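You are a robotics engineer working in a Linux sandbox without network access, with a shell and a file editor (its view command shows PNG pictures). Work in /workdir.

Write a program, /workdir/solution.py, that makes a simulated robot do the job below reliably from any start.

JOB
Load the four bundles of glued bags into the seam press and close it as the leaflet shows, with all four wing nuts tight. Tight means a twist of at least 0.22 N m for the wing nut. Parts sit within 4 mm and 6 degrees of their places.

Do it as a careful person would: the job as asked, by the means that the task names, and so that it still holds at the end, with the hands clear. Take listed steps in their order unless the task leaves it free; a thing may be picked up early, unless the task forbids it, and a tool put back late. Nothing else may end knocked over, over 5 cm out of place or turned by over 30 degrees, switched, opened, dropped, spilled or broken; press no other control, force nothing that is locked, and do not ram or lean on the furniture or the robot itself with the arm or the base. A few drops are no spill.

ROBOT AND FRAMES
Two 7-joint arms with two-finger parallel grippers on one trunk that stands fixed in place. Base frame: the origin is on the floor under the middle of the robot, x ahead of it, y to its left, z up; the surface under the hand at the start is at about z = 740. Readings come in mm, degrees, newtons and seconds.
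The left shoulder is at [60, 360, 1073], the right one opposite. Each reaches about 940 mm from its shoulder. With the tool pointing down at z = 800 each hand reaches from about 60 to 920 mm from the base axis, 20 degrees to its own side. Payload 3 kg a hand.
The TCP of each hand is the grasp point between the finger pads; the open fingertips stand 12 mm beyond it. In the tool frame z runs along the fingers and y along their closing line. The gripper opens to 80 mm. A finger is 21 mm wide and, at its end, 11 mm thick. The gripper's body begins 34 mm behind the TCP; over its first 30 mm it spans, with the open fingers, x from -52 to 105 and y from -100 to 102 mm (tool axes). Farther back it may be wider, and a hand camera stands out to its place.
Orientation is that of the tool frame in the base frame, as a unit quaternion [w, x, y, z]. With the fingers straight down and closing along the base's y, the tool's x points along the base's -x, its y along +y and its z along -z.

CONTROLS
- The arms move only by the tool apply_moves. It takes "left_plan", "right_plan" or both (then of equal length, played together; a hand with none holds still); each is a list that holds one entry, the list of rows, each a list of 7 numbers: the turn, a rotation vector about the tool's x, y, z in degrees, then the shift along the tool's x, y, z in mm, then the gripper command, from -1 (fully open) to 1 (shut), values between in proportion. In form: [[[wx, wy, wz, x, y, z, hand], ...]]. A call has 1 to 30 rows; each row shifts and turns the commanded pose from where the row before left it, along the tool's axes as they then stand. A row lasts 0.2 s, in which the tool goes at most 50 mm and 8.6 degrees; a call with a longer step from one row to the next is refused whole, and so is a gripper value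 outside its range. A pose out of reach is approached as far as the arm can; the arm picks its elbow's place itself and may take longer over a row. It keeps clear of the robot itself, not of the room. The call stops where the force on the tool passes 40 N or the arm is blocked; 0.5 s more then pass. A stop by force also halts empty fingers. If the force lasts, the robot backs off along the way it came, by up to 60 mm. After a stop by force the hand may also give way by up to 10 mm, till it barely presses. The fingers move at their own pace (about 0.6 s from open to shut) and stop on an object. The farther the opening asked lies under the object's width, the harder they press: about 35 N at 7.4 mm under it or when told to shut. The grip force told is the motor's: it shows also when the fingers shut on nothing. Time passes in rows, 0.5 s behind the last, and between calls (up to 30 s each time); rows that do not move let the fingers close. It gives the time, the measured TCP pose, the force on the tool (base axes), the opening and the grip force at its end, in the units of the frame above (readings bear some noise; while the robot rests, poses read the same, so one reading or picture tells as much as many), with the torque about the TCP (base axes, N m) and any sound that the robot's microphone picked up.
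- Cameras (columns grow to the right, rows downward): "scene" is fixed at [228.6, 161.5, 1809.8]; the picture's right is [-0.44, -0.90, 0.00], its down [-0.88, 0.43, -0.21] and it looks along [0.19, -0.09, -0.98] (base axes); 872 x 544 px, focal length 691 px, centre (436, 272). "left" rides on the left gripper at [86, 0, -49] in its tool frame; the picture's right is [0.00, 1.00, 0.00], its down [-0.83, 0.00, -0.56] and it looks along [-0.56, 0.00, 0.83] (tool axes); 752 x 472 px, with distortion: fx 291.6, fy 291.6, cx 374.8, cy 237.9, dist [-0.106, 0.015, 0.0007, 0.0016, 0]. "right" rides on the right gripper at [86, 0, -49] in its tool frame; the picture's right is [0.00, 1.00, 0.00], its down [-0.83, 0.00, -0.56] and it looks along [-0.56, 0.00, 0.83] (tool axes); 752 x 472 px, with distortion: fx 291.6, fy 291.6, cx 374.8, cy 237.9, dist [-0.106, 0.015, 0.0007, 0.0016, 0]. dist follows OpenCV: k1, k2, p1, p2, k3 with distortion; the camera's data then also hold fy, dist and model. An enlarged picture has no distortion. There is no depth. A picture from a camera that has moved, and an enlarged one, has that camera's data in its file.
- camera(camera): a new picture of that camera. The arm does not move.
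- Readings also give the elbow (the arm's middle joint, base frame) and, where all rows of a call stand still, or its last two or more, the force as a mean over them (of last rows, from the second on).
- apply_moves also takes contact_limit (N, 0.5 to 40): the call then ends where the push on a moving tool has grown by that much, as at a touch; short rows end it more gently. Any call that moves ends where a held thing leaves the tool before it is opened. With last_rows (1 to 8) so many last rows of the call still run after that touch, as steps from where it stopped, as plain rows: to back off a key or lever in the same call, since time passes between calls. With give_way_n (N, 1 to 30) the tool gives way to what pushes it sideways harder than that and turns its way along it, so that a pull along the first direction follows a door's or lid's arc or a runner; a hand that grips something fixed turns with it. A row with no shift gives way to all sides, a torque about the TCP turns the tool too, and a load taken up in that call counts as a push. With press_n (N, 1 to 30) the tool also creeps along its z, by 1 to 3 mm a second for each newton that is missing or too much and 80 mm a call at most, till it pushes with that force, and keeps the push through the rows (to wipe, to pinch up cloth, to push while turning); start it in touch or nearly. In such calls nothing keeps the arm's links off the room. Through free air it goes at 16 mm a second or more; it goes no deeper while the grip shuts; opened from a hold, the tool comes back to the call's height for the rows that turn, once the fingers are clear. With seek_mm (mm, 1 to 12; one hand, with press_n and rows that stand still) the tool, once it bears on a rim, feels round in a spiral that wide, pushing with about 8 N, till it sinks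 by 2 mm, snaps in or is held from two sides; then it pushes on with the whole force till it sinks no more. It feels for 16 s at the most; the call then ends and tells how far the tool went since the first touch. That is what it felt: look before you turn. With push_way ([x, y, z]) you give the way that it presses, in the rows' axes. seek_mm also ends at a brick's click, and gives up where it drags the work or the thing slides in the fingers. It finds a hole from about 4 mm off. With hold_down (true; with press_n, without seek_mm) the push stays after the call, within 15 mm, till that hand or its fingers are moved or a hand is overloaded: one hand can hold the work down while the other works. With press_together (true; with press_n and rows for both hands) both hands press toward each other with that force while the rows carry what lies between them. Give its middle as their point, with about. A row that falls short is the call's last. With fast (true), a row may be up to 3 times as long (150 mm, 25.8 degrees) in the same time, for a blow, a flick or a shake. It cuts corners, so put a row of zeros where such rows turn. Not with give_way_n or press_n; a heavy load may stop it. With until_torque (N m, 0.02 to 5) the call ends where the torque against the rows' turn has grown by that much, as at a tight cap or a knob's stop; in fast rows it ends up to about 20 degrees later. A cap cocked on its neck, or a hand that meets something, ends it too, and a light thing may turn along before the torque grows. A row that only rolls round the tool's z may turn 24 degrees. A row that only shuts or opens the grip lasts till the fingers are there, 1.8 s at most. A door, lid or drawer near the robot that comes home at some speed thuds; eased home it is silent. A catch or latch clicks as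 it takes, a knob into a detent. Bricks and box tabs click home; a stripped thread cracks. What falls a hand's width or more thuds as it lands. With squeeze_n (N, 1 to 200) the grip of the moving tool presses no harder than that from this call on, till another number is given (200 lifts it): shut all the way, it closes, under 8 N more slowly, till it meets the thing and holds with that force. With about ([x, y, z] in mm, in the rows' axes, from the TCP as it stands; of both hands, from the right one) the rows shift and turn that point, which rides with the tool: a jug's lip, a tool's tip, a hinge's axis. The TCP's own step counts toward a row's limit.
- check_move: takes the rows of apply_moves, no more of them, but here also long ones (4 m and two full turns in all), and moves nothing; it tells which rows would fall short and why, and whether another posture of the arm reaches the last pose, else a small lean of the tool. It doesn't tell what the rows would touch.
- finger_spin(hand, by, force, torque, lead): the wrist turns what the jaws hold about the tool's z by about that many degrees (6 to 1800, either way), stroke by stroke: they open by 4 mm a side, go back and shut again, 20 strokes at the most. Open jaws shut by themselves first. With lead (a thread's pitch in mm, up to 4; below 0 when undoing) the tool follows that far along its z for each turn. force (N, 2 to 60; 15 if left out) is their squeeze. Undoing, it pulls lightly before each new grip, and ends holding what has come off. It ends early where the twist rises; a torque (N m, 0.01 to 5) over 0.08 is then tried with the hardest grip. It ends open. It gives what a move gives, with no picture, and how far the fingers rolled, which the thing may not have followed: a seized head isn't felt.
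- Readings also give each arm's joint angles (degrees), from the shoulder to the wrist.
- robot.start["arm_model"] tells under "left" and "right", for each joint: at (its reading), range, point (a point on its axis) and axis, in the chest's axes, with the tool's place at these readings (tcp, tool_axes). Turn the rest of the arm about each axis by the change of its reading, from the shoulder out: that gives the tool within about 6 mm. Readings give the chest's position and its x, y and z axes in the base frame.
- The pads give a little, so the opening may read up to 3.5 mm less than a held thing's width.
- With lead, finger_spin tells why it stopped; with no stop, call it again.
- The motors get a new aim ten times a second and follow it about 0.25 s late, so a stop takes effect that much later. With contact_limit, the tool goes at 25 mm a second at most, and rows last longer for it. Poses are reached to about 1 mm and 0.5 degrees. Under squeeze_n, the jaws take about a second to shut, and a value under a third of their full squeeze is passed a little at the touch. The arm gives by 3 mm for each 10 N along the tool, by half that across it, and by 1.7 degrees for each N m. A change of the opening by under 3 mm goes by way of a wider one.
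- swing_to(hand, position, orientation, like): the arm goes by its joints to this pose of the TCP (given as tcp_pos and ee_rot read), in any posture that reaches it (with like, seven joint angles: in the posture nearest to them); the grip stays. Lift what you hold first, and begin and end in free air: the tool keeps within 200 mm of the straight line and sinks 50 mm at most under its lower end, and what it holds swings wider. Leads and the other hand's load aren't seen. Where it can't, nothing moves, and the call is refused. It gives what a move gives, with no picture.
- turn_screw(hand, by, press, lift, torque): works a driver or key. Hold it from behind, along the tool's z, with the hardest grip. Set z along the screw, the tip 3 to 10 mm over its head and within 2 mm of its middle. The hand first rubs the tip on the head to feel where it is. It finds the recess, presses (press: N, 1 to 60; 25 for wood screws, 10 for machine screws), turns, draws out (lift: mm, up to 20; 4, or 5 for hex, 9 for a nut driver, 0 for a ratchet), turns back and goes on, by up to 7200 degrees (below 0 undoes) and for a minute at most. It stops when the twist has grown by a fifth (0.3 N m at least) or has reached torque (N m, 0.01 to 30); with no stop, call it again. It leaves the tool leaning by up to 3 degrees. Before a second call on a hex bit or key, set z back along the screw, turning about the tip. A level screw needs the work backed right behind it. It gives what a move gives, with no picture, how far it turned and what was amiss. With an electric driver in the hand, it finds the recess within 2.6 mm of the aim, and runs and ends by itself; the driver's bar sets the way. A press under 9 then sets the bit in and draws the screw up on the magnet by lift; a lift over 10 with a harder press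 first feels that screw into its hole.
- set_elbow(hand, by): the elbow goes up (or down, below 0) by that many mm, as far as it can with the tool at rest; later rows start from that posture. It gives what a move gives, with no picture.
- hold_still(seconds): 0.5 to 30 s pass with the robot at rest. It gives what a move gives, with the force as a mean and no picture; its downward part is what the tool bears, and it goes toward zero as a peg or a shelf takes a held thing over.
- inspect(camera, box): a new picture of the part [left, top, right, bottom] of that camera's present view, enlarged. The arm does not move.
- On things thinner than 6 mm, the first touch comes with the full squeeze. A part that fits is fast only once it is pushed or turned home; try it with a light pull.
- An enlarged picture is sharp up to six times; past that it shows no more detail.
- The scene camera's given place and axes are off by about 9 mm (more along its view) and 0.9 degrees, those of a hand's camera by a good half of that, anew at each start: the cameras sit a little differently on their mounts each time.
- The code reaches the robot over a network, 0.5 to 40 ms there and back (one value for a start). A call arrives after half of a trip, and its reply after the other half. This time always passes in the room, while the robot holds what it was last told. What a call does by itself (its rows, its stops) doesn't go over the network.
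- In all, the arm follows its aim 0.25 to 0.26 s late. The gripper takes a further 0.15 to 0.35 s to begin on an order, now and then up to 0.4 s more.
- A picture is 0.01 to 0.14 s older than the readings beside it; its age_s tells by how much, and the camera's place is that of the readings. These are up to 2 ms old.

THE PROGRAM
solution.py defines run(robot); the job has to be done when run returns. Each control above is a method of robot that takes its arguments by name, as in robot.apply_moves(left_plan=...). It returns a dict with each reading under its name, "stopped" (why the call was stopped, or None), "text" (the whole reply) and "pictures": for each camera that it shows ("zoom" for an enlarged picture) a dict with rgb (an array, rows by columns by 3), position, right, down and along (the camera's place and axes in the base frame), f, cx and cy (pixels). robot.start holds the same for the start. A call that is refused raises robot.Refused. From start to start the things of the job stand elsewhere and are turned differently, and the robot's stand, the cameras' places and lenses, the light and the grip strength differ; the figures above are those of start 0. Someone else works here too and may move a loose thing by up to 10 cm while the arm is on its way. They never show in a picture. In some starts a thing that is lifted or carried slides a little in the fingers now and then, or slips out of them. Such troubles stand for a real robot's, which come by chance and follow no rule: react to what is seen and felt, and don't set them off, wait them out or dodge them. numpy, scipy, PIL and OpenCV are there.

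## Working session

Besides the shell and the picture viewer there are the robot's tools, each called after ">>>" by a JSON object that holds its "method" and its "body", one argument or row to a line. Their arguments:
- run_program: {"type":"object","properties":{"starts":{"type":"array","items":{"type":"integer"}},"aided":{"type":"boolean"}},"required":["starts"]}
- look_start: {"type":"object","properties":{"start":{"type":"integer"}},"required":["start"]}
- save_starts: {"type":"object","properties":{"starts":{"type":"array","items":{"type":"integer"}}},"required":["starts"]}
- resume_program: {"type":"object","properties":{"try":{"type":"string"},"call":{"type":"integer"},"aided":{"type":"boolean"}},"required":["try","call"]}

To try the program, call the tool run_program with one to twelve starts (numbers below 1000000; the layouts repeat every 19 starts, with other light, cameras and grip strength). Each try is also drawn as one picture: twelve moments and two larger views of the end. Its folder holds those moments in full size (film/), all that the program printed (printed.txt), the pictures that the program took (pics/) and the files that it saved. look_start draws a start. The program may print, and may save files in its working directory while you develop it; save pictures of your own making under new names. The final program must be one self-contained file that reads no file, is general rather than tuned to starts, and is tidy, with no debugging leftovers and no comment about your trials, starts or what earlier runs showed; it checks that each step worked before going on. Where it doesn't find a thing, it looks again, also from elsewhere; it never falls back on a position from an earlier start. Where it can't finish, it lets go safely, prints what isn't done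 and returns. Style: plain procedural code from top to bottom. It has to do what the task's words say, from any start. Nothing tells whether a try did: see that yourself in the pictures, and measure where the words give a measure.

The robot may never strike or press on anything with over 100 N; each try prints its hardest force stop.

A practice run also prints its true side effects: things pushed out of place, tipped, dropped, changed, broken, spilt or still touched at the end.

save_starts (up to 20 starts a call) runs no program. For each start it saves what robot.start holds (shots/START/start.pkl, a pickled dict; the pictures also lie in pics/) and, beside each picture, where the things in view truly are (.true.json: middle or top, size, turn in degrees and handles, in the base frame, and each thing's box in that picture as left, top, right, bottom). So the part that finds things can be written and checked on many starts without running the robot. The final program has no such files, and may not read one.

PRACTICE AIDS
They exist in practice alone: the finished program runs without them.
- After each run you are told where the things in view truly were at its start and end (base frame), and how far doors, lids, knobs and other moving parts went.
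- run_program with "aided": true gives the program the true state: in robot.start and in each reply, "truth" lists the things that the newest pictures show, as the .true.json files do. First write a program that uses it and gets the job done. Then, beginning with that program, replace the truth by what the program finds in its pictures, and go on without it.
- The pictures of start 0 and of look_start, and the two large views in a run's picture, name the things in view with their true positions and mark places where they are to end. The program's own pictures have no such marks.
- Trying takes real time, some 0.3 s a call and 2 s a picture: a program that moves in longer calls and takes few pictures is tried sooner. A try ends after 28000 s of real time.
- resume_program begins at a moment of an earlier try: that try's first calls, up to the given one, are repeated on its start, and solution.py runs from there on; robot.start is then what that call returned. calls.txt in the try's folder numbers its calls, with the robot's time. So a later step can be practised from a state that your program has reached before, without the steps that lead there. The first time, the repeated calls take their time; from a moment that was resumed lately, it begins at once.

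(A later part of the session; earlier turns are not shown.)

```bash
cd /workdir/dev; cat p1_geom.py dbg.py p2_arm.py
```

```text
"""Load the seam press: bundles, boards, clamp bars, washers and wing nuts, in the leaflet's order.

Lengths are in mm. A pose is a 4 x 4 matrix. A part's frame has its origin in the middle of its
underside, x along its length and z up.
"""
from functools import cache
from itertools import product

import cv2
import numpy as np
from scipy.optimize import least_squares
from scipy.spatial import ConvexHull, cKDTree
from scipy.spatial.transform import Rotation

# ---------------------------------------------------------------- poses


def frame(p=(0, 0, 0), R=np.eye(3)):
    T = np.eye(4)
    T[:3, :3], T[:3, 3] = R, p
    return T


def turn(axis, degrees):
    return Rotation.from_euler(axis, degrees, degrees=True).as_matrix()


def flat(p, yaw):
    return frame(p, turn('z', yaw))


def inv(T):
    return frame(-T[:3, :3].T @ T[:3, 3], T[:3, :3].T)


def put(T, points):
    return np.asarray(points, float) @ T[:3, :3].T + T[:3, 3]


def twist(d):
    """Pose from a shift and a rotation vector in degrees."""
    return frame(d[:3], Rotation.from_rotvec(d[3:], degrees=True).as_matrix())


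def untwist(T):
    return np.r_[T[:3, 3], Rotation.from_matrix(T[:3, :3]).as_rotvec(degrees=True)]


def shifted(T, d):
    return frame(T[:3, 3] + d, T[:3, :3])


def up(T, dz):
    return shifted(T, [0, 0, dz])


def level(T):
    return flat(T[:3, 3], yaw_of(T))


def yaw_of(T):
    return np.degrees(np.arctan2(T[1, 0] - T[0, 1], T[0, 0] + T[1, 1]))


def lean_of(T):
    return np.degrees(np.arccos(min(1., abs(T[2, 2]))))


def nearest(angle, to, period=360):
    return to + (angle - to + period / 2) % period - period / 2


def apart(A, B):
    return np.linalg.norm(A[:2, 3] - B[:2, 3])


# ---------------------------------------------------------------- shapes


def box(x, y, z, lx, ly, h):
    return 'box', np.array([x - lx / 2, y - ly / 2, z]), np.array([x + lx / 2, y + ly / 2, z + h])


def rod(x, y, z, r, h):
    return 'rod', np.array([x, y, z], float), r, h


def panel(x, y, z, lx, ly):
    return 'panel', *box(x, y, z, lx, ly, 0)[1:]


def ring(x, y, z, r):
    return 'ring', np.array([x, y, z], float), r


def plate(corners, thickness):
    """A convex outline in the x-z plane, that thick along y."""
    faces = [np.array([(x, y, z) for x, z in corners], float) for y in (-thickness / 2, thickness / 2)]
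    return 'plate', faces, np.unique(ConvexHull(np.vstack(faces)).equations.round(6), axis=0)


def stud(x, y, z):
    return [rod(x, y, z, 3.92, STUD_TOP - 1.7 - z), rod(x, y, STUD_TOP - 1.7, 3, 1.7)]


CORNERS = [(-1, -1), (1, 1), (-1, 1), (1, -1)]
STUD_X, STUD_Y, STUD_TOP = 100, 56, 109
POCKET_Y = 37.5
TABLE = 740
WING = [(8, 2.5), (13.9, 4.2), (20.9, 12), (20.5, 19.3), (18.2, 22.3), (12.2, 22.4), (7.1, 12.1)]
SHAPE = {
    'bed': [box(0, 0, 0, 247.2, 163.2, 22.5), box(0, 0, 22.5, 139.2, 15.2, 10)]
    + [box(85 * a, 30 * b, 22.5, 5.4, 27.4, 6) for a, b in CORNERS]
    + [piece for a, b in CORNERS for piece in stud(STUD_X * a, STUD_Y * b, 22.5)],
    'middle board': [box(0, 0, 0, 236, 152, 6), box(0, 0, 6, 139.5, 15.8, 10.7)]
    + [box(85 * a, 30 * b, 6, 5.6, 28, 5.8) for a, b in CORNERS]
    + [ring(STUD_X * a, STUD_Y * b, 6, 5.3) for a, b in CORNERS],
    'top board': [box(0, 0, 0, 235.6, 151.6, 11.5), box(0, 0, 11.5, 139.3, 15.3, 20.5)]
    + [ring(STUD_X * a, STUD_Y * b, 11.5, 5.3) for a, b in CORNERS],
    'leaflet': [box(155, 0, -2, 300, 420, 2), panel(50.5, -101.5, 0, 69, 102)],
    'bundle': [box(0, 0, 0, 160, 54.6, 18), panel(-44.55, 0, 18, 64, 48.1), panel(44.55, 0, 18, 64, 48.1)],
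    'clamp bar': [box(0, 0, 0, 151.5, 24, 12), ring(-STUD_Y, 0, 12, 5.2), ring(STUD_Y, 0, 12, 5.2)],
    'washer': [rod(0, 0, 0, 11, 9), ring(0, 0, 9, 4.6), ring(0, 0, .3, 11)],
    'wing nut': [rod(0, 0, 0, 8.4, 11.1), ring(0, 0, 11.1, 4.4), ring(0, 0, .3, 8.4)]
    + [plate([(a * x, z) for x, z in WING], 3.8) for a in (-1, 1)],
}
# In the tool's frame: the gripper's rail, its rounded body in five steps, the camera, its stalk and the wrist.
HAND = [box(0, 0, -34, 48, 170, 12), box(0, 0, -104, 62, 208, 73), box(0, 0, -104, 78, 166, 69),
        box(0, 0, -104, 92, 158, 63), box(0, 0, -104, 104, 150, 55), box(0, 0, -104, 82, 188, 56),
        box(88, 0, -81, 34, 26, 33), box(55, 0, -95, 50, 10, 27), box(0, 0, -260, 170, 170, 156)]


def placed(shape, T):
    """A shape of boxes, rods and rings, moved to a level pose that is square to its axes."""
    return [(kind, *np.sort(put(T, s), 0)) if kind == 'box' else (kind, put(T, s[0]), *s[1:]) for kind, *s in shape]


def line_points(a, b, step):
    a, b = np.array(a, float), np.array(b, float)
    length = np.linalg.norm(b - a)
    n = max(1, int(length / step + .137))
    return a + ((np.arange(n) + .5) / n)[:, None] * (b - a), np.tile((b - a) / length, (n, 1))


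def ring_points(centre, r, step):
    a = np.linspace(0, 2 * np.pi, max(12, int(2 * np.pi * r / step)), endpoint=False)
    return centre + r * np.c_[np.cos(a), np.sin(a), 0 * a], np.c_[-np.sin(a), np.cos(a), 0 * a]


def outline(shape, eye, step):
    """Points on the edges of a shape as seen from eye, and the edges' directions there."""
    edges = []
    for kind, *s in shape:
        if kind in ('box', 'panel'):
            lo, hi = s
            c = [(lo[0], lo[1]), (hi[0], lo[1]), (hi[0], hi[1]), (lo[0], hi[1])]
            edges += [line_points((*c[i - 1], hi[2]), (*c[i], hi[2]), 2 * step) for i in range(4)]
        elif kind == 'rod':
            c, r, h = s
            edges.append(ring_points(c + [0, 0, h], r, step / 2))
            d = eye[:2] - c[:2]
            if np.linalg.norm(d) > 3 * r and h > 2:
                for a in np.arctan2(d[1], d[0]) + np.array([-1, 1]) * np.arccos(r / np.linalg.norm(d)):
                    foot = c + [r * np.cos(a), r * np.sin(a), 0]
                    edges.append(line_points(foot, foot + [0, 0, h], step))
        elif kind == 'ring':
            edges.append(ring_points(s[0], s[1], step / 2))
        elif kind == 'plate':
            edges += [line_points(a, b, step) for face in s[0] for a, b in zip(face, face[1:])]
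    return np.vstack([e[0] for e in edges]), np.vstack([e[1] for e in edges])


def hidden(points, eye, shape, grow):
    """Which points the solids of a shape, grown by that much, hide from eye."""
    d = eye - points
    d[np.abs(d) < 1e-9] = 1e-9
    hit = np.zeros(len(points), bool)
    for kind, *s in shape:
        if kind == 'box':
            a, b = (s[0] - grow - points) / d, (s[1] + grow - points) / d
            t0, t1 = np.minimum(a, b).max(1), np.maximum(a, b).min(1)
        elif kind == 'rod':
            c, r, h = s
            q = points[:, :2] - c[:2]
            A, B = (d[:, :2] ** 2).sum(1), (q * d[:, :2]).sum(1)
            root = np.sqrt(np.maximum(B * B - A * ((q * q).sum(1) - (r + grow) ** 2), 0))
            a, b = (c[2] - grow - points[:, 2]) / d[:, 2], (c[2] + h + grow - points[:, 2]) / d[:, 2]
            t0, t1 = np.maximum((-B - root) / A, np.minimum(a, b)), np.minimum((root - B) / A, np.maximum(a, b))
        elif kind == 'plate':
            slope = d @ s[1][:, :3].T + 1e-12
            t = (grow - s[1][:, 3] - points @ s[1][:, :3].T) / slope
            t0, t1 = np.where(slope < 0, t, -np.inf).max(1), np.where(slope > 0, t, np.inf).min(1)
        else:
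            continue
        hit |= (t0 < t1) & (t1 > 0) & (t0 < 1)
    return hit


@cache
def surface(name):
    """Points that cover a shape's upper side and mark the rim of its underside."""
    points = []
    for kind, *s in SHAPE[name]:
        if kind == 'box':
            x, y = np.meshgrid(*[np.linspace(s[0][i], s[1][i], int((s[1][i] - s[0][i]) / 5) + 2) for i in (0, 1)])
            points += [np.c_[x.ravel(), y.ravel(), np.full(x.size, s[1][2])], list(product(*zip(s[0], s[1])))]
        elif kind == 'rod':
            points += [ring_points(s[0] + [0, 0, z], s[1], 3)[0] for z in (0, s[2])]
        elif kind == 'plate':
            points += s[0]
    return np.vstack(points)


def obstacles(things, near, but=None, within=230):
    points = np.vstack([np.empty((0, 3))] + [put(thing['pose'], surface(thing['name'])) for thing in things if thing is not but])
    return points[np.linalg.norm(points[:, :2] - near[:2, 3], axis=1) < within]


def finger_shape(opening):
    return [box(0, s * (opening / 2 + (inner + outer) / 2), z, 21, outer - inner, h) for s in (-1, 1)
            for inner, outer, z, h in ((0, 14, 0, 12), (0, 20, -10, 10), (6, 27, -34, 24))]


# ---------------------------------------------------------------- fitting shapes to pictures


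def pixels(pic, points):
    """Where points, given in the camera's frame, show in its picture."""
    xy = points[:, :2] / np.maximum(points[:, 2:], 1.)
    if 'dist' in pic:
        k1, k2, p1, p2, k3 = pic['dist']
        x, y = xy.T
        r2 = np.minimum(x * x + y * y, 4.)
        k = 1 + r2 * (k1 + r2 * (k2 + r2 * k3))
        xy = np.c_[x * k + 2 * p1 * x * y + p2 * (r2 + 2 * x * x), y * k + p1 * (r2 + 2 * y * y) + 2 * p2 * x * y]
    return xy * [pic['f'], pic.get('fy', pic['f'])] + [pic['cx'], pic['cy']]


def sample(image, uv):
    uv = uv.astype(np.float32)
    return cv2.remap(image, uv[..., 0], uv[..., 1], cv2.INTER_CUBIC, borderMode=cv2.BORDER_REPLICATE)


def in_view(pic, points, margin=4):
    """Which points of the base frame lie inside the picture and are not behind a finger."""
    uv = pixels(pic, put(inv(pic['camera']), points))
    inside = (uv > margin).all(1) & (uv < np.array(pic['rgb'].shape[1::-1]) - 1 - margin).all(1)
    T = inv(pic['tool'])
    return inside & ~hidden(put(T, points), put(T, pic['camera'][:3, 3]), finger_shape(pic['opening']), .6)


def soft(pic):
    if 'soft' not in pic:
        pic['soft'] = cv2.GaussianBlur(np.log(pic['rgb'].astype(np.float32) + 40), (0, 0), .8)
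    return pic['soft']


def edge_peaks(pic, uv, normal, reach):
    """Offsets and strengths of the colour edges along each normal, in half-pixel steps."""
    s = np.arange(-np.ceil(reach) - 1.5, np.ceil(reach) + 1.6, .5)
    across = uv[:, None] + s[None, :, None] * normal[:, None]
    along = (normal[:, ::-1] * [1, -1])[:, None]
    profile = sum(sample(soft(pic), across + k * along) for k in (-1.5, 0, 1.5)) / 3
    slope = np.linalg.norm(profile[:, 2:] - profile[:, :-2], axis=2)
    a, b, c = slope[:, :-2], slope[:, 1:-1], slope[:, 2:]
    peak = (b > a) & (b >= c) & (b > .015)
    offset = s[2:-2] + .25 * (a - c) / np.minimum(a - 2 * b + c, -1e-6)
    return np.where(peak, offset, 0), np.where(peak, b, 0)


def best_shift(strength, J, sigma, full):
    """Random search for the change of pose that lays most outline points on edges; those of full strength count alike."""
    rng = np.random.default_rng(0)
    some = slice(None, None, 1 + len(J) // 300)
    strength, J = np.minimum(strength[some], full).astype(np.float32) ** .5, J[some]
    n = strength.shape[1]
    tries = rng.normal(size=(3000, 6)) * sigma * .7
    for blur, spread in ((6, .25), (4, .12), (3, .06), (2, .03), (2, 0)):
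        field = cv2.GaussianBlur(cv2.dilate(strength, np.ones((1, 3))), (4 * blur + 1, 1), blur / 1.5)
        field = np.pad(field, ((0, 0), (1, 1)))
        k = np.clip(np.rint(2 * tries @ J.T + (n + 1) / 2), 0, n + 1).astype(int)
        score = field[np.arange(len(J)), k].mean(1) * (1 - .005 * ((tries / sigma) ** 2).sum(1))
        best = tries[np.argsort(-score)[:30]]
        tries = np.vstack([best, np.repeat(best, 50, 0) + rng.normal(size=(1500, 6)) * sigma * spread])
    return best[0]


def fit(pic, shape, guess, sigma, covers=(), full=.3):
    """Refine a pose on the picture's edges; sigma tells how unsure the guess is (shift, turn).

    Gives the pose and the share of the visible outline that lies on an edge.
    """
    sigma = np.array(sigma, float)
    prior = np.diag(sigma ** -2)
    to_camera, eye = inv(pic['camera']), pic['camera'][:3, 3]
    step = np.clip(4 * np.linalg.norm(eye - guess[:3, 3]) / pic['f'], .3, 2.5)
    d = np.zeros(6)
    for tolerance in (None, 4, 2.5, 1.5):
        T = guess @ twist(d)
        points, along = outline(shape, put(inv(T), eye), step)
        seen = ~hidden(points, put(inv(T), eye), shape, -.2) & in_view(pic, put(T, points))
        for other, pose in covers:
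            seen &= ~hidden(put(inv(pose) @ T, points), put(inv(pose), eye), other, .6)
        if seen.sum() < 12:
            return guess, 0.
        points, along = points[seen], along[seen]
        uv = pixels(pic, put(to_camera @ T, points))
        tangent = pixels(pic, put(to_camera @ T, points + .1 * along)) - uv
        normal = tangent[:, ::-1] * [1, -1] / np.maximum(np.linalg.norm(tangent, axis=1), 1e-9)[:, None]
        J = np.stack([((pixels(pic, put(to_camera @ guess @ twist(d + e), points)) - uv) * normal).sum(1) / .02
                      for e in .02 * np.eye(6)], 1)
        if tolerance is None:
            reach = np.clip(2 * np.percentile(np.linalg.norm(J * sigma, axis=1), 80), 5, 120)
            d = best_shift(edge_peaks(pic, uv, normal, reach)[1], J, sigma, full)
            continue
        offset, strength = edge_peaks(pic, uv, normal, tolerance)
        x, rows = np.zeros(6), np.arange(len(points))
        for tol in tolerance * np.array([1, .7, .5, .4]):
            miss = offset - (J @ x)[:, None]
            k = (np.sqrt(strength) * np.exp(-.5 * (miss / tol) ** 2)).argmax(1)
            weight = np.minimum(strength[rows, k] / .1, 1) / (1 + (2 * miss[rows, k] / tol) ** 2) ** 2 / (tol / 2 + 1) ** 2
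            x = np.linalg.solve((J.T * weight) @ J + prior, (J.T * weight) @ offset[rows, k] - prior @ d)
        d = d + x
    good = (np.abs(offset[rows, k] - J @ x) < 1.2) & (strength[rows, k] > .025)
    pic.setdefault('marks', []).append((uv + normal * (J @ x)[:, None], good))  # DEV
    return guess @ twist(d), good.mean()


def fit_well(pic, shape, guess, sigma, covers=()):
    """The same, searching wider and for fainter edges while part of the outline is left off its edges."""
    best = guess, -1
    for wider, full in ((1, .3), (2, .3), (1.5, .06)):
        if best[1] < .9:
            found = fit(pic, shape, guess, wider * np.array(sigma), covers, full)
            best = found if found[1] > best[1] + .04 else best
    return best
import pickle, time
PICS = []
T_START = time.time()
LOG = open('log.txt', 'w')
_print = print
def print(*a, **k):
    _print(*a, **k)
    if 'file' not in k: _print(*a, file=LOG, flush=True)
def log(*a):
    with np.printoptions(precision=2, suppress=True, linewidth=200):
        print(f"[{state.get('calls', 0)} {state['readings']['time']:.0f}s]", *[round(float(v), 2) if isinstance(v, (float, np.floating)) else v for v in a], file=LOG, flush=True)
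def extra(reply):
    return [l for l in reply['text'].split('\n') if not l.startswith(('time', 'left_', 'right_', 'chest')) and 'joints allow' not in l]
def note_call(control, reply):
    e = [l.replace("; the commanded pose now lies on the row's line, as far along as the tool got", '').replace('the force on the tool changed by as much as was asked', 'touch') for l in extra(reply) if not l.startswith(('stops so far', 'hardest press', 'taken')) and 'times; it has' not in l]
    if e: log('    *', control, e)
    if 'left_elbow' in reply:
        y = reply['left_elbow'][1]
        if y > max(410, state.get('elbow_y', 0)) + 3:
            state['elbow_y'] = y; log('    ! left elbow', reading('left', 'elbow'), reading('left', 'joint angles'))
def keep(pic):
    pic['call'] = state['calls']
    pic['marks'] = []
    q = {k: v for k, v in pic.items() if k not in ('soft', 'rgb', 'maps')}
    q['png'] = cv2.imencode('.jpg', pic['rgb'], [cv2.IMWRITE_JPEG_QUALITY, 97, cv2.IMWRITE_JPEG_SAMPLING_FACTOR, cv2.IMWRITE_JPEG_SAMPLING_FACTOR_444])[1]
    PICS.append(q)
def dump():
    import resource
    pickle.dump(PICS, open('pics.pkl', 'wb'))
    pickle.dump({k: v for k, v in state.items() if k not in ('robot', 'readings')}, open('state.pkl', 'wb'))
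    print('real', round(time.time() - T_START), 'MB', resource.getrusage(0).ru_maxrss // 1000, 'cpu', round(time.process_time()))
def truth(name):
    return [flat([*t['centre'][:2], t['foot_top_z'][0]], t['yaw']) for t in state['robot'].start['truth'] if name in t['name']]
def ft(hand):
    return np.r_[reading(hand, 'force'), reading(hand, 'torque')]

POINTS = {}
SAVED = None
def checkpoint(k):
    state['step'] = k
    POINTS[k] = pickle.dumps({n: ({h: {a: (b[:, :, :0] if a == 'rgb' else b) for a, b in l.items()} for h, l in v.items()} if n == 'lens' else v) for n, v in state.items() if n not in ('robot', 'readings')})
    pickle.dump(POINTS, open('points.pkl', 'wb'))
    log('STEP', k)
def restore():
    if SAVED:
        import base64, zlib
        state.update(pickle.loads(zlib.decompress(base64.b64decode(SAVED))))
        order('hold_still', seconds=.5)

NAMES={'press bed':'bed','glued sleeve bundle':'bundle','thin middle board':'middle board','green top board':'top board','clamp bar':'clamp bar','thick washer':'washer','wing nut':'wing nut'}
MAX_SETBACKS = 8
# ---------------------------------------------------------------- arms and hand cameras

DOWN = np.diag([-1., 1, -1])
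SIDE = {'left': 1, 'right': -1}
OTHER = {'left': 'right', 'right': 'left'}
MOUNT = frame((86, 0, -49), np.array([[0, -.8269, -.5624], [1, 0, 0], [0, -.5624, .8269]]))
TIP = 12
state = {}


def order(control, **arguments):
    """Call one of the robot's controls and keep its readings."""
    reply = getattr(state['robot'], control)(**arguments)
    state['readings'].update(reply)
    state['calls'] = state.get('calls', 0) + 1  # DEV
    note_call(control, reply)  # DEV
    return reply


def reading(hand, name):
    return np.array(state['readings'][hand + '_' + name], float)


def tool(hand):
    return frame(reading(hand, 'tcp_pos'), Rotation.from_quat(np.roll(reading(hand, 'ee_rot'), -1)).as_matrix())


def tool_at(p, yaw, tilt=0.):
    return frame(p, turn('z', yaw) @ turn('y', tilt) @ DOWN)


def bearing(hand, p):
    return np.degrees(np.arctan2(p[1] - 360 * SIDE[hand], p[0] - 60))


def radius(hand, p):
    return np.hypot(p[1] - 360 * SIDE[hand], p[0] - 60)


def easy_yaw(hand, p):
    """The tool's yaw at which the wrist is in the middle of its range."""
    return bearing(hand, p) - 45 * SIDE[hand]


def tool_yaw(hand, T):
    return nearest(np.degrees(np.arctan2(-T[0, 1], T[1, 1])), easy_yaw(hand, T[:3, 3]))


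def wrist(hand, G):
    return tool_yaw(hand, G) - easy_yaw(hand, G[:3, 3])


def play(hand, rows, **options):
    """Run rows of (turn, shift) with the hand's present grip, till they end or the call is stopped."""
    rows = [[float(v) for v in row] + [state['grip'][hand]] for row in rows]
    for first in range(0, len(rows), 30):
        reply = order('apply_moves', **{hand + '_plan': [rows[first:first + 30]]}, **options)
        if reply['stopped']:
            break
    return reply


def rows_to(hand, start, goal, pace):
    """Rows along a straight line, eased in and out, that turn the wrist the way that it can go."""
    yaws = [tool_yaw(hand, T) for T in (start, goal)]
    leans = [turn('z', -yaw) @ T[:3, :3] for yaw, T in zip(yaws, (start, goal))]
    lean = Rotation.from_matrix(leans[0].T @ leans[1]).as_rotvec(degrees=True)
    shift = goal[:3, 3] - start[:3, 3]
    size = max(np.linalg.norm(shift) / 45, (abs(yaws[1] - yaws[0]) + np.linalg.norm(lean)) / 8) / pace
    n = int(np.ceil(size)) + (2 if size > 1 else 0)
    weights = np.ones(max(n, 1))
    if n > 2:
        weights[[0, -1]] = .4
    rows, last = [], start
    for t in np.cumsum(weights) / weights.sum():
        here = frame(start[:3, 3] + t * shift,
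                     turn('z', yaws[0] + t * (yaws[1] - yaws[0])) @ leans[0] @ twist(np.r_[0, 0, 0, t * lean])[:3, :3])
        rows.append(np.roll(untwist(inv(last) @ here), 3))
        last = here
    return rows


def go(hand, *goals, pace=1., **options):
    """Move the tool through these poses and let it settle."""
    rows, start = [], tool(hand)
    for goal in goals:
        rows += rows_to(hand, start, goal, pace)
        start = goal
    return play(hand, rows + [np.zeros(6)] * 2, **options)


def glide(hand, *goals, pace=.3, limit=None, give_way=30):
    """A short move in the yielding mode, which is the exact one; tells whether the tool touched something."""
    options = {'contact_limit': limit} if limit else {}
    return bool(go(hand, *goals, pace=pace, give_way_n=give_way, **options)['stopped'])


def swing(hand, goal):
    """Move by the joints to a pose in free air, ending with the elbow straight up; failing that, in a straight line."""
    p = goal[:3, 3] - 207 * goal[:3, 2]
    out, up = radius(hand, p) - 88, p[2] - 1073
    d = np.clip(np.hypot(out, up), 210, 715)
    shoulder = 75.4 - np.degrees(np.arctan2(up, out) + np.arccos((327 ** 2 + d * d - 393 ** 2) / (654 * d)))
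    elbow = 206.7 - np.degrees(np.arccos((327 ** 2 + 393 ** 2 - d * d) / (654 * 393)))
    like = [-SIDE[hand] * bearing(hand, p), shoulder, 0, elbow, 0, 180 - shoulder - elbow,
            SIDE[hand] * (tool_yaw(hand, goal) - bearing(hand, p))]
    try:
        order('swing_to', hand=hand, position=goal[:3, 3].tolist(), like=[float(q) for q in like],
              orientation=np.roll(Rotation.from_matrix(goal[:3, :3]).as_quat(), 1).tolist())
    except state['robot'].Refused:
        log('    ! swing refused', hand, tool(hand)[:3, 3], goal[:3, 3])  # DEV
        go(hand, goal, pace=.7)
    order('hold_still', seconds=.5)


def open_to(hand, opening, **options):
    state['grip'][hand] = float(np.clip(1 - opening / 40, -1, 1))
    play(hand, [np.zeros(6)] * 2, **options)
    return float(reading(hand, 'opening'))


def look(hand, at=None, width=None):
    """A picture of the hand's camera, enlarged to about that width round a point if one is given."""
    T = tool(hand)
    if at is None:
        pic = order('camera', camera=hand)['pictures'][hand]
    else:
        lens = state['lens'][hand]
        point = put(inv(T @ state['mount'][hand]), [at])
        size = np.array(lens['rgb'].shape[1::-1])
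        half = np.minimum(max(lens['f'] * width / max(point[0, 2], 1) / 2, size[0] / 12) * size / size[0], size / 2)
        middle = np.clip(pixels(lens, point)[0], half, size - half)
        pic = order('inspect', camera=hand, box=[int(v) for v in np.r_[middle - half, middle + half]])['pictures']['zoom']
    pic = dict(pic, hand=hand, tool=T, camera=T @ state['mount'][hand], opening=float(reading(hand, 'opening')))
    keep(pic)  # DEV
    return pic


def aimed_at(point, distance, yaw, tilt=0., below=0.):
    """The tool's pose from which its camera sees a point, that many degrees under the picture's middle."""
    R = tool_at((0, 0, 0), yaw, tilt)[:3, :3]
    ray = R @ MOUNT[:3, :3] @ turn('x', -below)[:, 2]
    return frame(np.asarray(point) - distance * ray - R @ MOUNT[:3, 3], R)


def begin(robot):
    state.update(robot=robot, readings=dict(robot.start), mount={hand: MOUNT for hand in SIDE},
                 lens={hand: robot.start['pictures'].get(hand) for hand in SIDE},
                 grip={hand: -1. for hand in SIDE}, things=[], blocked=[], refuted=[], started=False)
```

```bash
cd /workdir/dev; cat p3_find.py
```

```text
# ---------------------------------------------------------------- finding things

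COUNT = {'bed': 1, 'leaflet': 1, 'top board': 1, 'middle board': 1, 'clamp bar': 2, 'bundle': 4, 'wing nut': 4, 'washer': 4}
SMALL = ('washer', 'wing nut')
BOARDS = ('bed', 'middle board', 'top board')
WIDE = ('leaflet', 'top board', 'middle board')
# How a part may lie after a fall: its turns about x and y.
TOPPLED = {'washer': [(90, 0), (25, 0)], 'wing nut': [(90, 18), (90, 0), (90, -18), (120, 0), (30, 0), (0, 30)]}
TILTED = list(product((-30, -15, 0, 15, 30), (-24, -12, 0, 12, 24)))
# Colour beside the table's, in logarithms: the least and the most of brightness, red over green and green over blue.
TINT = {'bed': [(-2, .02, -1), (2, 1, 1)], 'leaflet': [(-2, -1, -1), (2, 1, .1)],
        'top board': [(-2, -1, -1), (2, -.17, 1)], 'middle board': [(-2, -.03, -1), (2, .3, 1)],
        'bundle': [(.05, -1, -1), (2, 1, 1)], 'clamp bar': [(-2, -1, -1), (2, 1, -.02)],
        'wing nut': [(-2, -.12, .06), (2, .26, 2)], 'washer': [(-4, -.25, -1), (-.05, .05, .06)]}
WORKTOP = np.array([[160., -520], [880, 640]])
BEHIND = 550
VIEWS = [('left', 560, 260, 1230), ('right', 560, -220, 1230), ('left', 470, 90, 1180), ('right', 440, -90, 1180),
         ('left', 640, 150, 1170), ('right', 640, -130, 1170)]


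def bed():
    return state['things'][0]


def known():
    return [thing for thing in state['things'] if not thing['lost']]


def covers(but=None):
    return [(SHAPE[thing['name']], thing['pose']) for thing in known() if thing is not but]


def missing(name):
    return COUNT[name] - sum(thing['name'] == name for thing in known())


def on_table(pose):
    return abs(pose[2, 3] - TABLE) < 4.5 and lean_of(pose) < 2.5 and pose[2, 2] > 0


def shown(pic, name, pose, but=None):
    """The share of a thing in that pose that a picture can show."""
    points = put(pose, surface(name))
    seen = in_view(pic, points)
    for shape, other in covers(but):
        seen &= ~hidden(put(inv(other), points), put(inv(other), pic['camera'][:3, 3]), shape, -2)
    return seen.mean()


def grid(area, z, cell):
    x, y = np.meshgrid(*[np.arange(lo, hi, cell) for lo, hi in area.T], indexing='ij')
    return np.stack([x, y, np.full(x.shape, float(z))], 2)


def from_above(pic, image, points):
    """An image of the camera, laid out on a grid of points; and where the camera sees that grid."""
    uv = pixels(pic, put(inv(pic['camera']), points.reshape(-1, 3))).reshape(*points.shape[:2], 2)
    few = points[::3, ::3]
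    seen = in_view(pic, few.reshape(-1, 3)).reshape(few.shape[:2]).astype(np.uint8)
    return sample(image, uv), cv2.resize(seen, points.shape[1::-1], interpolation=cv2.INTER_NEAREST) > 0


def tints(rgb):
    return np.log(rgb + 10.) @ np.array([[0, 1, 0], [1, -1, 1], [0, 0, -1]])


def colour(pic, points):
    points = points[in_view(pic, points)]
    if not len(points):
        return np.full(3, np.nan)
    return tints(np.median(sample(pic['rgb'], pixels(pic, put(inv(pic['camera']), points))[None])[0], 0))


def has_colour(pic, name, pose):
    tint = colour(pic, put(pose, surface(name) * [.85, .85, 1])) - state['table colour']
    return (tint > TINT[name][0]).all() and (tint < TINT[name][1]).all()


def peaks(score, apart_by, count):
    found = np.argwhere(score == cv2.dilate(score, np.ones((apart_by, apart_by))))
    return found[np.argsort(-score[tuple(found.T)].astype(float))[:count]]


def edge_maps(pic, points):
    """How clearly an edge runs in each of eight directions, if what the picture shows lies on that grid."""
    image, seen = from_above(pic, soft(pic), points)
    gx, gy = cv2.Sobel(image, -1, 0, 1) / 8, cv2.Sobel(image, -1, 1, 0) / 8
    xx, xy, yy = [np.einsum('ijk,ijk->ij', a, b) for a, b in ((gx, gx), (gx, gy), (gy, gy))]
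    across = [np.sqrt(np.abs(xx * np.sin(a) ** 2 - xy * np.sin(2 * a) + yy * np.cos(a) ** 2)) for a in np.arange(8) * np.pi / 8]
    maps = [np.where(seen, np.maximum(across[k] - across[k - 4], 0) / (across[k] + .04), .2) for k in range(8)]
    return [(255 * cv2.GaussianBlur(m, (0, 0), .7)).astype(np.uint8) for m in maps]


def guesses(pic, area, cell, name, rests, count):
    """The likeliest poses of a thing in an area, by sliding and turning its outline over the picture's edges."""
    found, maps = [], {}
    margin = int(np.linalg.norm(surface(name), axis=1).max() / cell) + 2
    nx, ny = grid(area, 0, cell).shape[:2]
    for rest in rests:
        eye = put(inv(rest), [0, 0, 1e4])
        points, along = outline(SHAPE[name], eye, 1.5 * cell)
        seen = ~hidden(points, eye, SHAPE[name], -.2) & (np.abs(along @ rest[2, :3]) < .9) & (put(rest, points)[:, 2] < rest[2, 3] + 112)
        some = slice(None, None, 1 + seen.sum() // 130)
        points, along = put(rest, points[seen][some]), along[seen][some] @ rest[:3, :3].T
        heights = 2.5 * cell * np.rint(points[:, 2] / cell / 2.5)
        for z in set(heights) - set(maps):
            maps[z] = edge_maps(pic, grid(area + cell * margin * np.array([[-1], [1]]), z, cell))
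        step = np.degrees(2 * cell / np.linalg.norm(points[:, :2], axis=1).max())
        best, best_yaw = np.zeros((nx, ny), np.uint16), np.zeros((nx, ny))
        for yaw in np.arange(-20, 20, step) if name == 'leaflet' else np.arange(0, 360 if lean_of(rest) > 1 else 180, step):
            cells = np.rint(points @ turn('z', yaw).T / cell).astype(int) + margin
            ways = np.rint((np.degrees(np.arctan2(along[:, 1], along[:, 0])) + yaw) / 22.5).astype(int) % 8
            score = np.zeros((nx, ny), np.uint16)
            for (i, j, _), z, way in zip(cells, heights, ways):
                score += maps[z][way][i:i + nx, j:j + ny]
            best_yaw[score > best] = yaw
            best = np.maximum(best, score)
        found += [(best[i, j] / len(points), flat((*(area[0] + cell * np.array([i, j])), 0), best_yaw[i, j]) @ rest)
                  for i, j in peaks(best, 15, count)]
    return [pose for _, pose in sorted(found, key=lambda pair: -pair[0])[:count]]


def resting(name, z, about_x=0., about_y=0.):
    """The pose of a thing, leaning so, that has its middle over the origin and its lowest point at that height."""
    R = turn('y', about_y) @ turn('x', about_x)
    points = surface(name) @ R.T
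    return frame(np.r_[-(points.max(0) + points.min(0))[:2] / 2, z - points[:, 2].min()], R)


def middle(name, pose):
    return put(pose, (surface(name).min(0) + surface(name).max(0)) / 2)


def blobs(pic, area, name, count):
    """Where a picture shows spots of a small part's size and colour: their places on the table or on other things."""
    points = grid(area, TABLE + 10, 1.5)
    image, seen = from_above(pic, pic['rgb'], points)
    light, red, yellow = np.moveaxis(tints(cv2.GaussianBlur(image, (0, 0), 1)) - state['table colour'], 2, 0).astype(np.float32)
    brass = yellow - 2 * np.abs(red - .08)
    black = -light / 2 - 2 * np.maximum(np.abs(red + .1) - .12, 0) - np.maximum(yellow, 0)
    like = cv2.GaussianBlur(np.clip(brass, 0, .6) if name == 'wing nut' else np.clip(black, -.2, .6), (0, 0), 3)
    padded = np.pad(like, 17, 'edge')
    rim = [padded[i:i + len(like), j:j + len(like.T)] for i, j, _ in np.rint(ring_points(np.full(3, 17), 17, 9)[0]).astype(int)]
    bump = like - cv2.GaussianBlur(like, (0, 0), 8)
    score = np.where(seen & (bump == cv2.dilate(bump, np.ones((7, 7)))), like - np.sort(rim, 0)[-4], 0)
    tops, eye, found = obstacles(known(), pic['camera'], None, np.inf), pic['camera'][:3, 3], []
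    for i, j in peaks(score, 15, count):
        ray = points[i, j] + np.arange(120, -1, -2)[:, None] * (eye - points[i, j]) / (eye[2] - TABLE - 10)
        floor = np.array([tops[near, 2].max(initial=TABLE) for near in cKDTree(tops[:, :2]).query_ball_point(ray[:, :2], 4)])
        k = np.argmax(ray[:, 2] <= floor + 10.01)
        if score[i, j] > .05:
            found.append(np.r_[ray[k, :2], floor[k]])
    return found


def taken(name, pose):
    """Whether a thing in that pose would lie where a known thing is."""
    for thing in known():
        solid = surface(thing['name'])
        inside = put(inv(thing['pose']) @ pose, surface(name) * [.8, .8, 0])
        top = SHAPE[thing['name']][0][2][2] if thing['name'] not in SMALL else solid[:, 2].max()
        if ((inside > np.r_[solid.min(0)[:2], -300]) & (inside < np.r_[solid.max(0)[:2], top - 3])).all(1).mean() > .2:
            return True
    return False


def best_fit(pic, name, poses, sigma):
    fits = [fit(pic, SHAPE[name], pose, sigma, covers()) for pose in poses]
    log('    spot', name, [round(float(q), 2) for _, q in fits], max(fits, key=lambda pair: pair[1])[0][:3, 3], lean_of(max(fits, key=lambda pair: pair[1])[0]))  # DEV
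    return max(fits, key=lambda pair: pair[1])


def around(point, reach):
    return point[:2] + reach * np.array([[-1.], [1]])


def enlarged(pic, name, pose):
    return look(pic['hand'], middle(name, pose), 170 if name in SMALL else 3 * np.ptp(surface(name)[:, :2]))


def believable(pic, name, pose, quality):
    """Whether a fit is a thing of that kind; it takes more where a closer look has shown none before."""
    refuted = any(apart(pose, old) < 15 and not on_table(pose) for old in state['refuted'])
    least = .88 if refuted else .68 if name in SMALL else .85 if name == 'leaflet' else .78
    return quality > least and shown(pic, name, pose) > .6 and has_colour(pic, name, pose) and not taken(name, pose)


def note(name, pose):
    """Enter a thing that was found, in the place of the nearest lost one of its kind."""
    lost = [thing for thing in state['things'] if thing['name'] == name and thing['lost']]
    if not lost:
        lost = [dict(name=name, pose=pose, loaded=name == 'bed')]
        state['things'] += lost
    min(lost, key=lambda thing: apart(thing['pose'], pose)).update(pose=pose if name == 'leaflet' else lying(pose), lost=False)


def spot_small(pic, area, name):
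    """Likely poses of washers or nuts in a picture, each fitted in an enlarged one."""
    tries = missing(name) + 3
    for point in blobs(pic, area, name, 12):
        upright = shifted(resting(name, 0), point)
        if tries and not taken(name, upright):
            tries -= 1
            zoom = enlarged(pic, name, upright)
            pose, quality = best_fit(zoom, name, guesses(zoom, around(point, 14), .6, name, [resting(name, point[2])], 2), [1, 1, 1.5, 1.5, 1.5, 1.5])
            if quality < .75 and state['started']:
                rests = [resting(name, point[2], *lean) for lean in TOPPLED[name]]
                pose, quality = best_fit(zoom, name, [pose] + guesses(zoom, around(point, 14), .6, name, rests, 5), [1, 1, 1.5, 6, 6, 6])
            yield pose, quality


def spot_large(pic, area, name, fallen):
    """Likely poses of a larger thing that lies flat on the table or, if it has fallen, on other things."""
    tries = missing(name) + 2
    heights = TABLE + np.arange(0, 115 if fallen else 1, 14)
    rests = [frame((0, 0, z), turn('y', -60 * (name == 'leaflet'))) for z in heights]
    for pose in guesses(pic, area, 2.5, name, rests, 12 * len(rests)):
        if tries and not taken(name, pose) and has_colour(pic, name, pose):
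            tries -= 1
            zoom = enlarged(pic, name, pose)
            pose, quality = best_fit(zoom, name, [pose], [3, 3, 4, 1, 1, 2])
            if fallen and quality < .85:
                rests = [resting(name, z, *lean) for z in heights for lean in TILTED]
                pose, quality = best_fit(zoom, name, [pose] + guesses(zoom, around(middle(name, pose), 40), 2.5, name, rests, 6), [3, 3, 6, 5, 4, 2])
            yield pose, quality


def spot(pic, name, doubtful, near=None):
    """Note the missing things of a kind that a picture shows; those not flat on the table go to the doubtful."""
    points = grid(WORKTOP if near is None else around(near, 150), TABLE, 10).reshape(-1, 3)
    points = points[in_view(pic, points) & (points[:, 0] > (BEHIND if name == 'leaflet' else 0)), :2]
    if len(points) < 200 or not missing(name):
        return
    area = np.array([points.min(0), points.max(0)])
    for pose, quality in spot_small(pic, area, name) if name in SMALL else spot_large(pic, area, name, near is not None):
        if believable(pic, name, pose, quality):
            note(name, pose) if on_table(pose) or name in ('bed', 'leaflet') else doubtful.append((quality, name, pose))
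        if not missing(name):
            break


def lying(pose):
    return level(pose) if lean_of(pose) < 2.5 and pose[2, 2] > 0 else pose


def move_press(board, pose):
    """Move the press, with all that is in it, so that one of its boards has that pose."""
    change = level(pose) @ inv(board['pose'])
    change[2, 3] = np.clip(bed()['pose'][2, 3] + change[2, 3], TABLE - 3, TABLE + 3) - bed()['pose'][2, 3]
    for thing in state['things']:
        if thing['loaded']:
            thing['pose'] = level(change @ thing['pose'])


def rise(hand, z=TABLE + 210):
    if tool(hand)[2, 3] < z - 10:
        go(hand, up(tool(hand), z - tool(hand)[2, 3]))


def park(hand, work=(0, 0)):
    """Take a hand aside, clear of where the other one is to work, to where its camera watches the press."""
    p = np.array([690 if work[0] < 480 and work[1] * SIDE[hand] > 130 else 560, 340 * SIDE[hand], 1230])
    x, y, _ = (bed()['pose'][:3, 3] if state['things'] else [0, 0, 0]) - p
    if np.linalg.norm(tool(hand)[:3, 3] - p) > 20:
        rise(hand)
        swing(hand, tool_at(p, np.degrees(np.arctan2(y, x))))


def overview(hand, *point):
    if apart(tool(OTHER[hand]), frame(point)) < 420 or tool(OTHER[hand])[2, 3] < 1150:
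        park(OTHER[hand])
    rise(hand)
    swing(hand, tool_at(point, 0, 20))
    pic = look(hand)
    state['table colour'] = colour(pic, grid(np.array([[260, -400], [760, 500]]), TABLE, 10).reshape(-1, 3))
    return pic


def is_board(thing):
    return thing['loaded'] and thing['name'] in BOARDS


def top_board():
    """The uppermost board that is in the press so far."""
    return max(filter(is_board, state['things']), key=lambda thing: thing['pose'][2, 3])


def fit_press(pic, sigma, more=()):
    """The bed's pose in a picture, from the bed and the boards, bars and washers on it taken as one body."""
    shape, others = [], list(more)
    for thing in known():
        if thing['loaded'] and thing['name'] not in ('bundle', 'wing nut'):
            shape += placed(SHAPE[thing['name']], inv(bed()['pose']) @ thing['pose'])
        else:
            others.append((SHAPE[thing['name']], thing['pose']))
    pose, quality = fit_well(pic, shape, bed()['pose'], sigma, others)
    log('    press', pic['hand'], untwist(inv(bed()['pose']) @ pose), quality)  # DEV
    return pose, quality


def find_press(pic):
    """Find the press anew; tells whether the picture shows it."""
    old, board = bed()['pose'], top_board()
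    height = board['pose'][2, 3] - old[2, 3]
    for again in (False, True):
        for pose in guesses(pic, around(old[:3, 3], 130), 2.5, board['name'], [flat((0, 0, old[2, 3] + height), 0)], 3) if again else [old]:
            move_press(bed(), flat((*pose[:2, 3], old[2, 3]), nearest(yaw_of(pose), yaw_of(old), 180)))
            pose, quality = fit_press(look(pic['hand'], put(bed()['pose'], [0, 0, 50]), 420), [3, 3, 1.5, .3, .3, 1.5])
            move_press(bed(), pose if quality > .7 else old)
            if quality > .7:
                return True
    return False


def check_places(pics):
    """Measure the loose things anew; one that these pictures should show and don't is lost."""
    for thing in state['things']:
        name = thing['name']
        pic = max(pics[-1:] if name in WIDE else pics, key=lambda pic: round(shown(pic, name, thing['pose'], thing), 1))
        if not thing['loaded'] and name != 'leaflet' and shown(pic, name, thing['pose'], thing) > .75:
            thing['lost'] = True
            pose, quality = fit(pic, SHAPE[name], thing['pose'], [1.5, 1.5, 1, .3, .3, 1], covers())
            if quality < .8:
                pose, quality = best_fit(enlarged(pic, name, thing['pose']), name, [thing['pose']], [2, 2, 1.5, 1, 1, 2])
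            if believable(pic, name, pose, quality) and on_table(pose) == on_table(thing['pose']):
                thing.update(pose=lying(pose), lost=False)


def survey():
    """Find the press and all loose things, from one place after the other till none is missing."""
    press_found, doubtful = False, []
    for k, (hand, x, y, z) in enumerate(VIEWS):
        wide = overview(hand, x, y, z)
        press_found = press_found or find_press(wide)
        pics = [look(hand, [near, y + 25 * SIDE[hand], TABLE], 760) for near in (x - 180, x + 100)] + [wide]
        check_places(pics)
        for _, name, pose in sorted(doubtful, key=lambda doubt: -doubt[0]):
            if missing(name) and not taken(name, pose) and shown(wide, name, pose) > .6:
                pose, quality = best_fit(enlarged(wide, name, pose), name, [pose], [3, 3, 3, 3, 3, 3])
                if believable(wide, name, pose, quality):
                    note(name, pose)
        for name in COUNT:
            for pic in pics[-1:] if name in WIDE else pics[:-1]:
                spot(pic, name, doubtful)
        for thing in state['things']:
            if thing['lost'] and thing['name'] not in SMALL:
                spot(look(hand, thing['pose'][:3, 3], 650), thing['name'], doubtful, thing['pose'][:3, 3])
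        log('  survey', hand, {name: missing(name) for name in COUNT if missing(name)}, len(doubtful))  # DEV
        if k and press_found and not any(map(missing, COUNT)):
            break


def calibrate(hand):
    """Find how a hand's camera sits on its mount, from five views of the bed; tells whether they agree."""
    park(OTHER[hand])
    centre, views = put(bed()['pose'], [0, 0, 45]), []
    for yaw, tilt in ((0, 30), (-20, 0), (-85, 0), (-150, 0), (-75, 25)):
        swing(hand, aimed_at(centre, 330, yaw * SIDE[hand], tilt, -6))
        pic = look(hand, centre, 400)
        pose, quality = fit(pic, SHAPE['bed'], bed()['pose'], [8, 8, 6, .7, .7, 1.5])
        told = frame(pic['position'], np.array([pic['right'], pic['down'], pic['along']]).T)
        log('    cal', untwist(inv(bed()['pose']) @ pose), quality)  # DEV
        if quality > .7:
            views.append((pic['tool'] @ twist(untwist(inv(pic['tool']) @ told @ inv(MOUNT)) / 2), inv(pic['camera']) @ pose))
    if len(views) < 4:
        return False

    def miss(x):
        errors = [untwist(inv(G) @ flat(x[6:9], x[9]) @ inv(C) @ inv(MOUNT @ twist(x[:6]))) for G, C in views]
        return np.r_[np.ravel(errors / np.array([.5, .5, .5, .1, .1, .1])), x[:3] / 4, x[3:6] / .5, x[8] - TABLE]
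    x = least_squares(miss, np.r_[np.zeros(6), bed()['pose'][:3, 3], yaw_of(bed()['pose'])], loss='soft_l1', f_scale=2).x
    log('mount', hand, x, np.sqrt(np.mean(miss(x) ** 2)))  # DEV
    state['mount'][hand] = MOUNT @ twist(x[:6])
    move_press(bed(), flat(x[6:9], x[9]))
    return np.mean(miss(x) ** 2) < 16


def find_bed():
    """Look for the empty press bed from one place after the other; tells whether it was found."""
    state['things'] = []
    for view in 2 * VIEWS:
        if missing('bed'):
            spot(overview(*view), 'bed', [])
    return not missing('bed')


def get_ready():
    """Measure both cameras on the press bed, and find all the parts; tells whether that worked."""
    for hand in SIDE:
        rise(hand, TABLE + 330)
    if not any(find_bed() and all(map(calibrate, SIDE)) for _ in range(3)):
        return False
    survey()
    state['started'] = True
    state['table'] = cv2.convexHull(obstacles(state['things'], np.eye(4), None, np.inf)[:, :2].astype(np.float32))
    return True
```

```bash
cd /workdir/dev; cat p4_plan.py
```

```text
# ---------------------------------------------------------------- choosing grips

# For each part: (width between the fingers, heights of the fingertips, shifts along the part, turns of the hand).
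GRIPS = {
    'bundle': [(55, (12,), (8, 0, -19, 20, -32, 32, 50), (0, 180))],
    'middle board': [(16, (7.5,), (0, -15, 15, -30, 30, -45, 45), (0, 180))],
    'top board': [(16, (14.5,), (0, -15, 15, -30, 30, -45, 45), (0, 180))],
    'clamp bar': [(24, (2.5, 5, 7.5), (-24, 24, -33, 33, -12, 12, 0, -45, 45, -60, 60), (0, 180))],
    'washer': [(22, (2, 4.5), (0,), range(0, 360, 15))],
    'wing nut': [(42, (9,), (0,), (90, 270)), (16.6, (2, 5), (0,), (0, 180, 20, 200, -20, 160))],
}
# A toppled part is pinched across its width or, failing that, along its axis, that far up the axis.
TOPPLED_GRIPS = {'washer': [(22, (4,), (0,), (90, 270)), (9.5, (6,), (0,), (0, 180))],
                 'wing nut': [(42, (1,), (0,), (90, 270)), (20.5, (1,), (0,), (0, 180))]}
PINCH = {'washer': 4.5, 'wing nut': 12}
# The leans from which it sinks onto its foot, or onto its side, when it is let go.
ONTO_FOOT, ONTO_SIDE = 32, 87
TILTS = (0, -12, 12, -24, 24, 36, 45)
ROOM = 3


def toppled(part):
    return part['name'] in SMALL and part['pose'][2, 2] < .5


def footing(part):
    """The frame in which a part's grips are given: its own or, if it is toppled, a level one on the ground under it."""
    T = part['pose']
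    if not toppled(part):
        return T
    x, y, _ = put(T, [0, 0, PINCH[part['name']]])
    return flat((x, y, put(T, surface(part['name']))[:, 2].min()), np.degrees(np.arctan2(T[1, 0], T[0, 0])))


def grip_pose(way):
    return footing(way['part']) @ way['rel']


def grips(part, tilts):
    """All ways to hold a part: the tool's pose in the part's footing, the width, and how awkward it is."""
    for kind, (width, tips, shifts, turns) in enumerate((TOPPLED_GRIPS if toppled(part) else GRIPS)[part['name']]):
        for tip, shift, spin, tilt in product(tips, shifts, turns, tilts):
            height = tip + 10.5 * np.sin(np.radians(abs(tilt))) + TIP * np.cos(np.radians(tilt))
            yield (flat((0, 0, 0), spin) @ tool_at((-shift, 0, height), 0, tilt), width,
                   1.5 * kind + .7 * (tip - tips[0]) + .3 * shifts.index(shift) + .12 * abs(tilt))


def room(G, width, points=np.empty((0, 3))):
    """The least gap between the hand, on its way down to the pose G, and the table or these points."""
    x, y, z = put(inv(G), points).T
    outside = np.abs(y) - width / 2
    gaps = [np.maximum.reduce([np.abs(x) - 10.5, outside - 12.5, -outside, z - TIP + 8 * (z > TIP)]),
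            np.maximum.reduce([np.abs(x) - 15, outside - 24, -outside, z + 6.5])]
    for _, lo, hi in HAND:
        gaps.append(np.maximum.reduce([lo[0] - x, x - hi[0], np.abs(y) - hi[1], z - hi[2] + 4]) - 3)
        gaps.append(put(G, list(product((lo[0], hi[0]), (lo[1], hi[1]), (hi[2],))))[:, 2] - TABLE)
    return np.concatenate(gaps).min()


def strain(hand, G):
    """How near the arm comes to its limits on the way down to G; infinite where it can't go."""
    r = radius(hand, G[:3, 3] - 207 * G[:3, 2])
    outward = r - radius(hand, G[:3, 3])
    if not 308 + 1.1 * max(0, -outward) < r < 778 - .4 * max(0, outward) \
            or not -122 < SIDE[hand] * wrist(hand, G) < 145 or lean_of(G) > 50 or G[2, 2] > 0:
        return np.inf
    return (max(0, 350 - r) + max(0, r - 720)) / 25 + (wrist(hand, G) / 110) ** 4


def ways_to_pick(part, things, tilts=(0,)):
    """The grips with which a hand can get at a part, the best first."""
    points, ways = obstacles(things, part['pose'], part), []
    for rel, width, awkward in grips(part, tilts):
        G = footing(part) @ rel
        hands = [hand for hand in SIDE if strain(hand, G) < np.inf]
        gap = room(G, width, points) if hands else 0
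        if gap >= ROOM:
            awkward += 8 * sum(np.abs(untwist(inv(G) @ old) / [1.5, 1.5, .5, 2, 2, 6]).max() < 7 for old in state['blocked'])
            ways += [dict(part=part, hand=hand, rel=rel, held=inv(G) @ part['pose'], width=width, opening=width + min(gap, 10),
                          cost=awkward + strain(hand, G) + .15 * max(0, 10 - gap) ** 2) for hand in hands]
    return sorted(ways, key=lambda way: way['cost'])


def way_to_put(way, place, points, least):
    """The way of picking, completed by the best turn of the part at a place; None if there is none."""
    spins = range(0, 360, 15) if way['part']['name'] in ('washer', 'wing nut') else (0, 180)
    start, options = way['part']['pose'] @ way['rel'], []
    for spin in spins:
        G = place @ flat((0, 0, 0), spin) @ way['rel']
        swivel = abs(tool_yaw(way['hand'], G) - tool_yaw(way['hand'], start))
        options.append((strain(way['hand'], G) + swivel / 120, spin, G))
    for cost, spin, G in sorted(options, key=lambda option: option[0]):
        if cost < np.inf and room(G, way['width'] + 4, points) >= least:
            return dict(way, spin=flat((0, 0, 0), spin), cost=way['cost'] + cost)


def way_to_load(part, place, things):
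    """The best way to take a part straight to its place in the press; None if there is none."""
    points = obstacles([thing for thing in things if thing['loaded']], place, within=170)
    best = None
    for way in [] if toppled(part) else ways_to_pick(part, things):
        if best and way['cost'] >= best['cost']:
            break
        way = way_to_put(way, place, points, .5)
        if way and (not best or way['cost'] < best['cost']):
            best = way
    return best


def laid(part, lean):
    """The pose of a part on the table, over the origin: flat or, if it is toppled, turned back to that lean at most."""
    if not toppled(part):
        return frame((0, 0, TABLE))
    T = inv(footing(part)) @ part['pose']
    T = frame(R=turn('x', min(0, lean - np.degrees(np.arctan2(-T[1, 2], T[2, 2]))))) @ T
    return up(T, TABLE - put(T, surface(part['name']))[:, 2].min())


def settable(ways, lean=180):
    """Those of the ways to hold a part with which it can be set down on the table, each with the part's pose at rest."""
    ways = [dict(way, rest=laid(way['part'], lean)) for way in ways]
    ends = [way['rest'] @ inv(way['held']) for way in ways]
    return [way for way, G in zip(ways, ends) if room(G, way['width']) >= 6 and lean_of(G) < 50]


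def ways_to_right(part, things):
    """The ways to turn a toppled part back onto its foot or, from farther over, onto its side."""
    return settable(ways_to_pick(part, things, (-12,)), ONTO_SIDE if part['pose'][2, 2] < -.25 else ONTO_FOOT)


def among_things(point):
    """Whether a point lies well within the part of the table where the things stood, away from walls and furniture."""
    return cv2.pointPolygonTest(state['table'], (float(point[0]), float(point[1])), True) > 45


def way_to_shift(ways, things, works):
    """One of these ways, completed by a free spot that works for what comes next; None if there is none."""
    if not ways:
        return None
    part, rest = ways[0]['part'], ways[0]['rest']
    ways, others = [way for way in ways if way['cost'] < ways[0]['cost'] + 5][:40], [thing for thing in things if thing is not part]
    crowd, body = cKDTree(obstacles(others, rest, None, np.inf)[:, :2]), surface(part['name'])[::3]
    spots = [(apart(frame((x, y, 0)), part['pose']) + .4 * abs(spin), x, y, spin)
             for x in range(240, 700, 20) for y in range(-500, 500, 20) if among_things((x, y))
             for spin in (range(-135, 181, 45) if toppled(part) else (0, -45, 45, 90))]
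    for _, x, y, spin in sorted(spots):
        spot = flat((x, y, 0), yaw_of(footing(part)) + spin) @ rest
        if crowd.query(put(spot, body)[:, :2], distance_upper_bound=28)[0].min() < np.inf:
            continue
        points = obstacles(others, spot, within=330)
        for way in ways:
            G = spot @ inv(way['held'])
            if strain(way['hand'], G) < 3 and among_things(spot[:3, 3] - 150 * G[:3, 2]) and room(G, way['width'] + 6, points) >= 6:
                if works(dict(part, pose=spot), others):
                    return dict(way, goal=G)
                break


def way_to_better(part, things, works):
    """The next move toward getting a part onto its foot at a spot that works; None if there is none."""
    if not toppled(part):
        return way_to_shift(settable(ways_to_pick(part, things, TILTS)), things, works)
    if ways_to_right(part, things):
        return way_to_shift(ways_to_right(part, things), things, lambda moved, others: True)
    return way_to_shift(settable(ways_to_pick(part, things) or ways_to_pick(part, things, TILTS)), things, ways_to_right)
```

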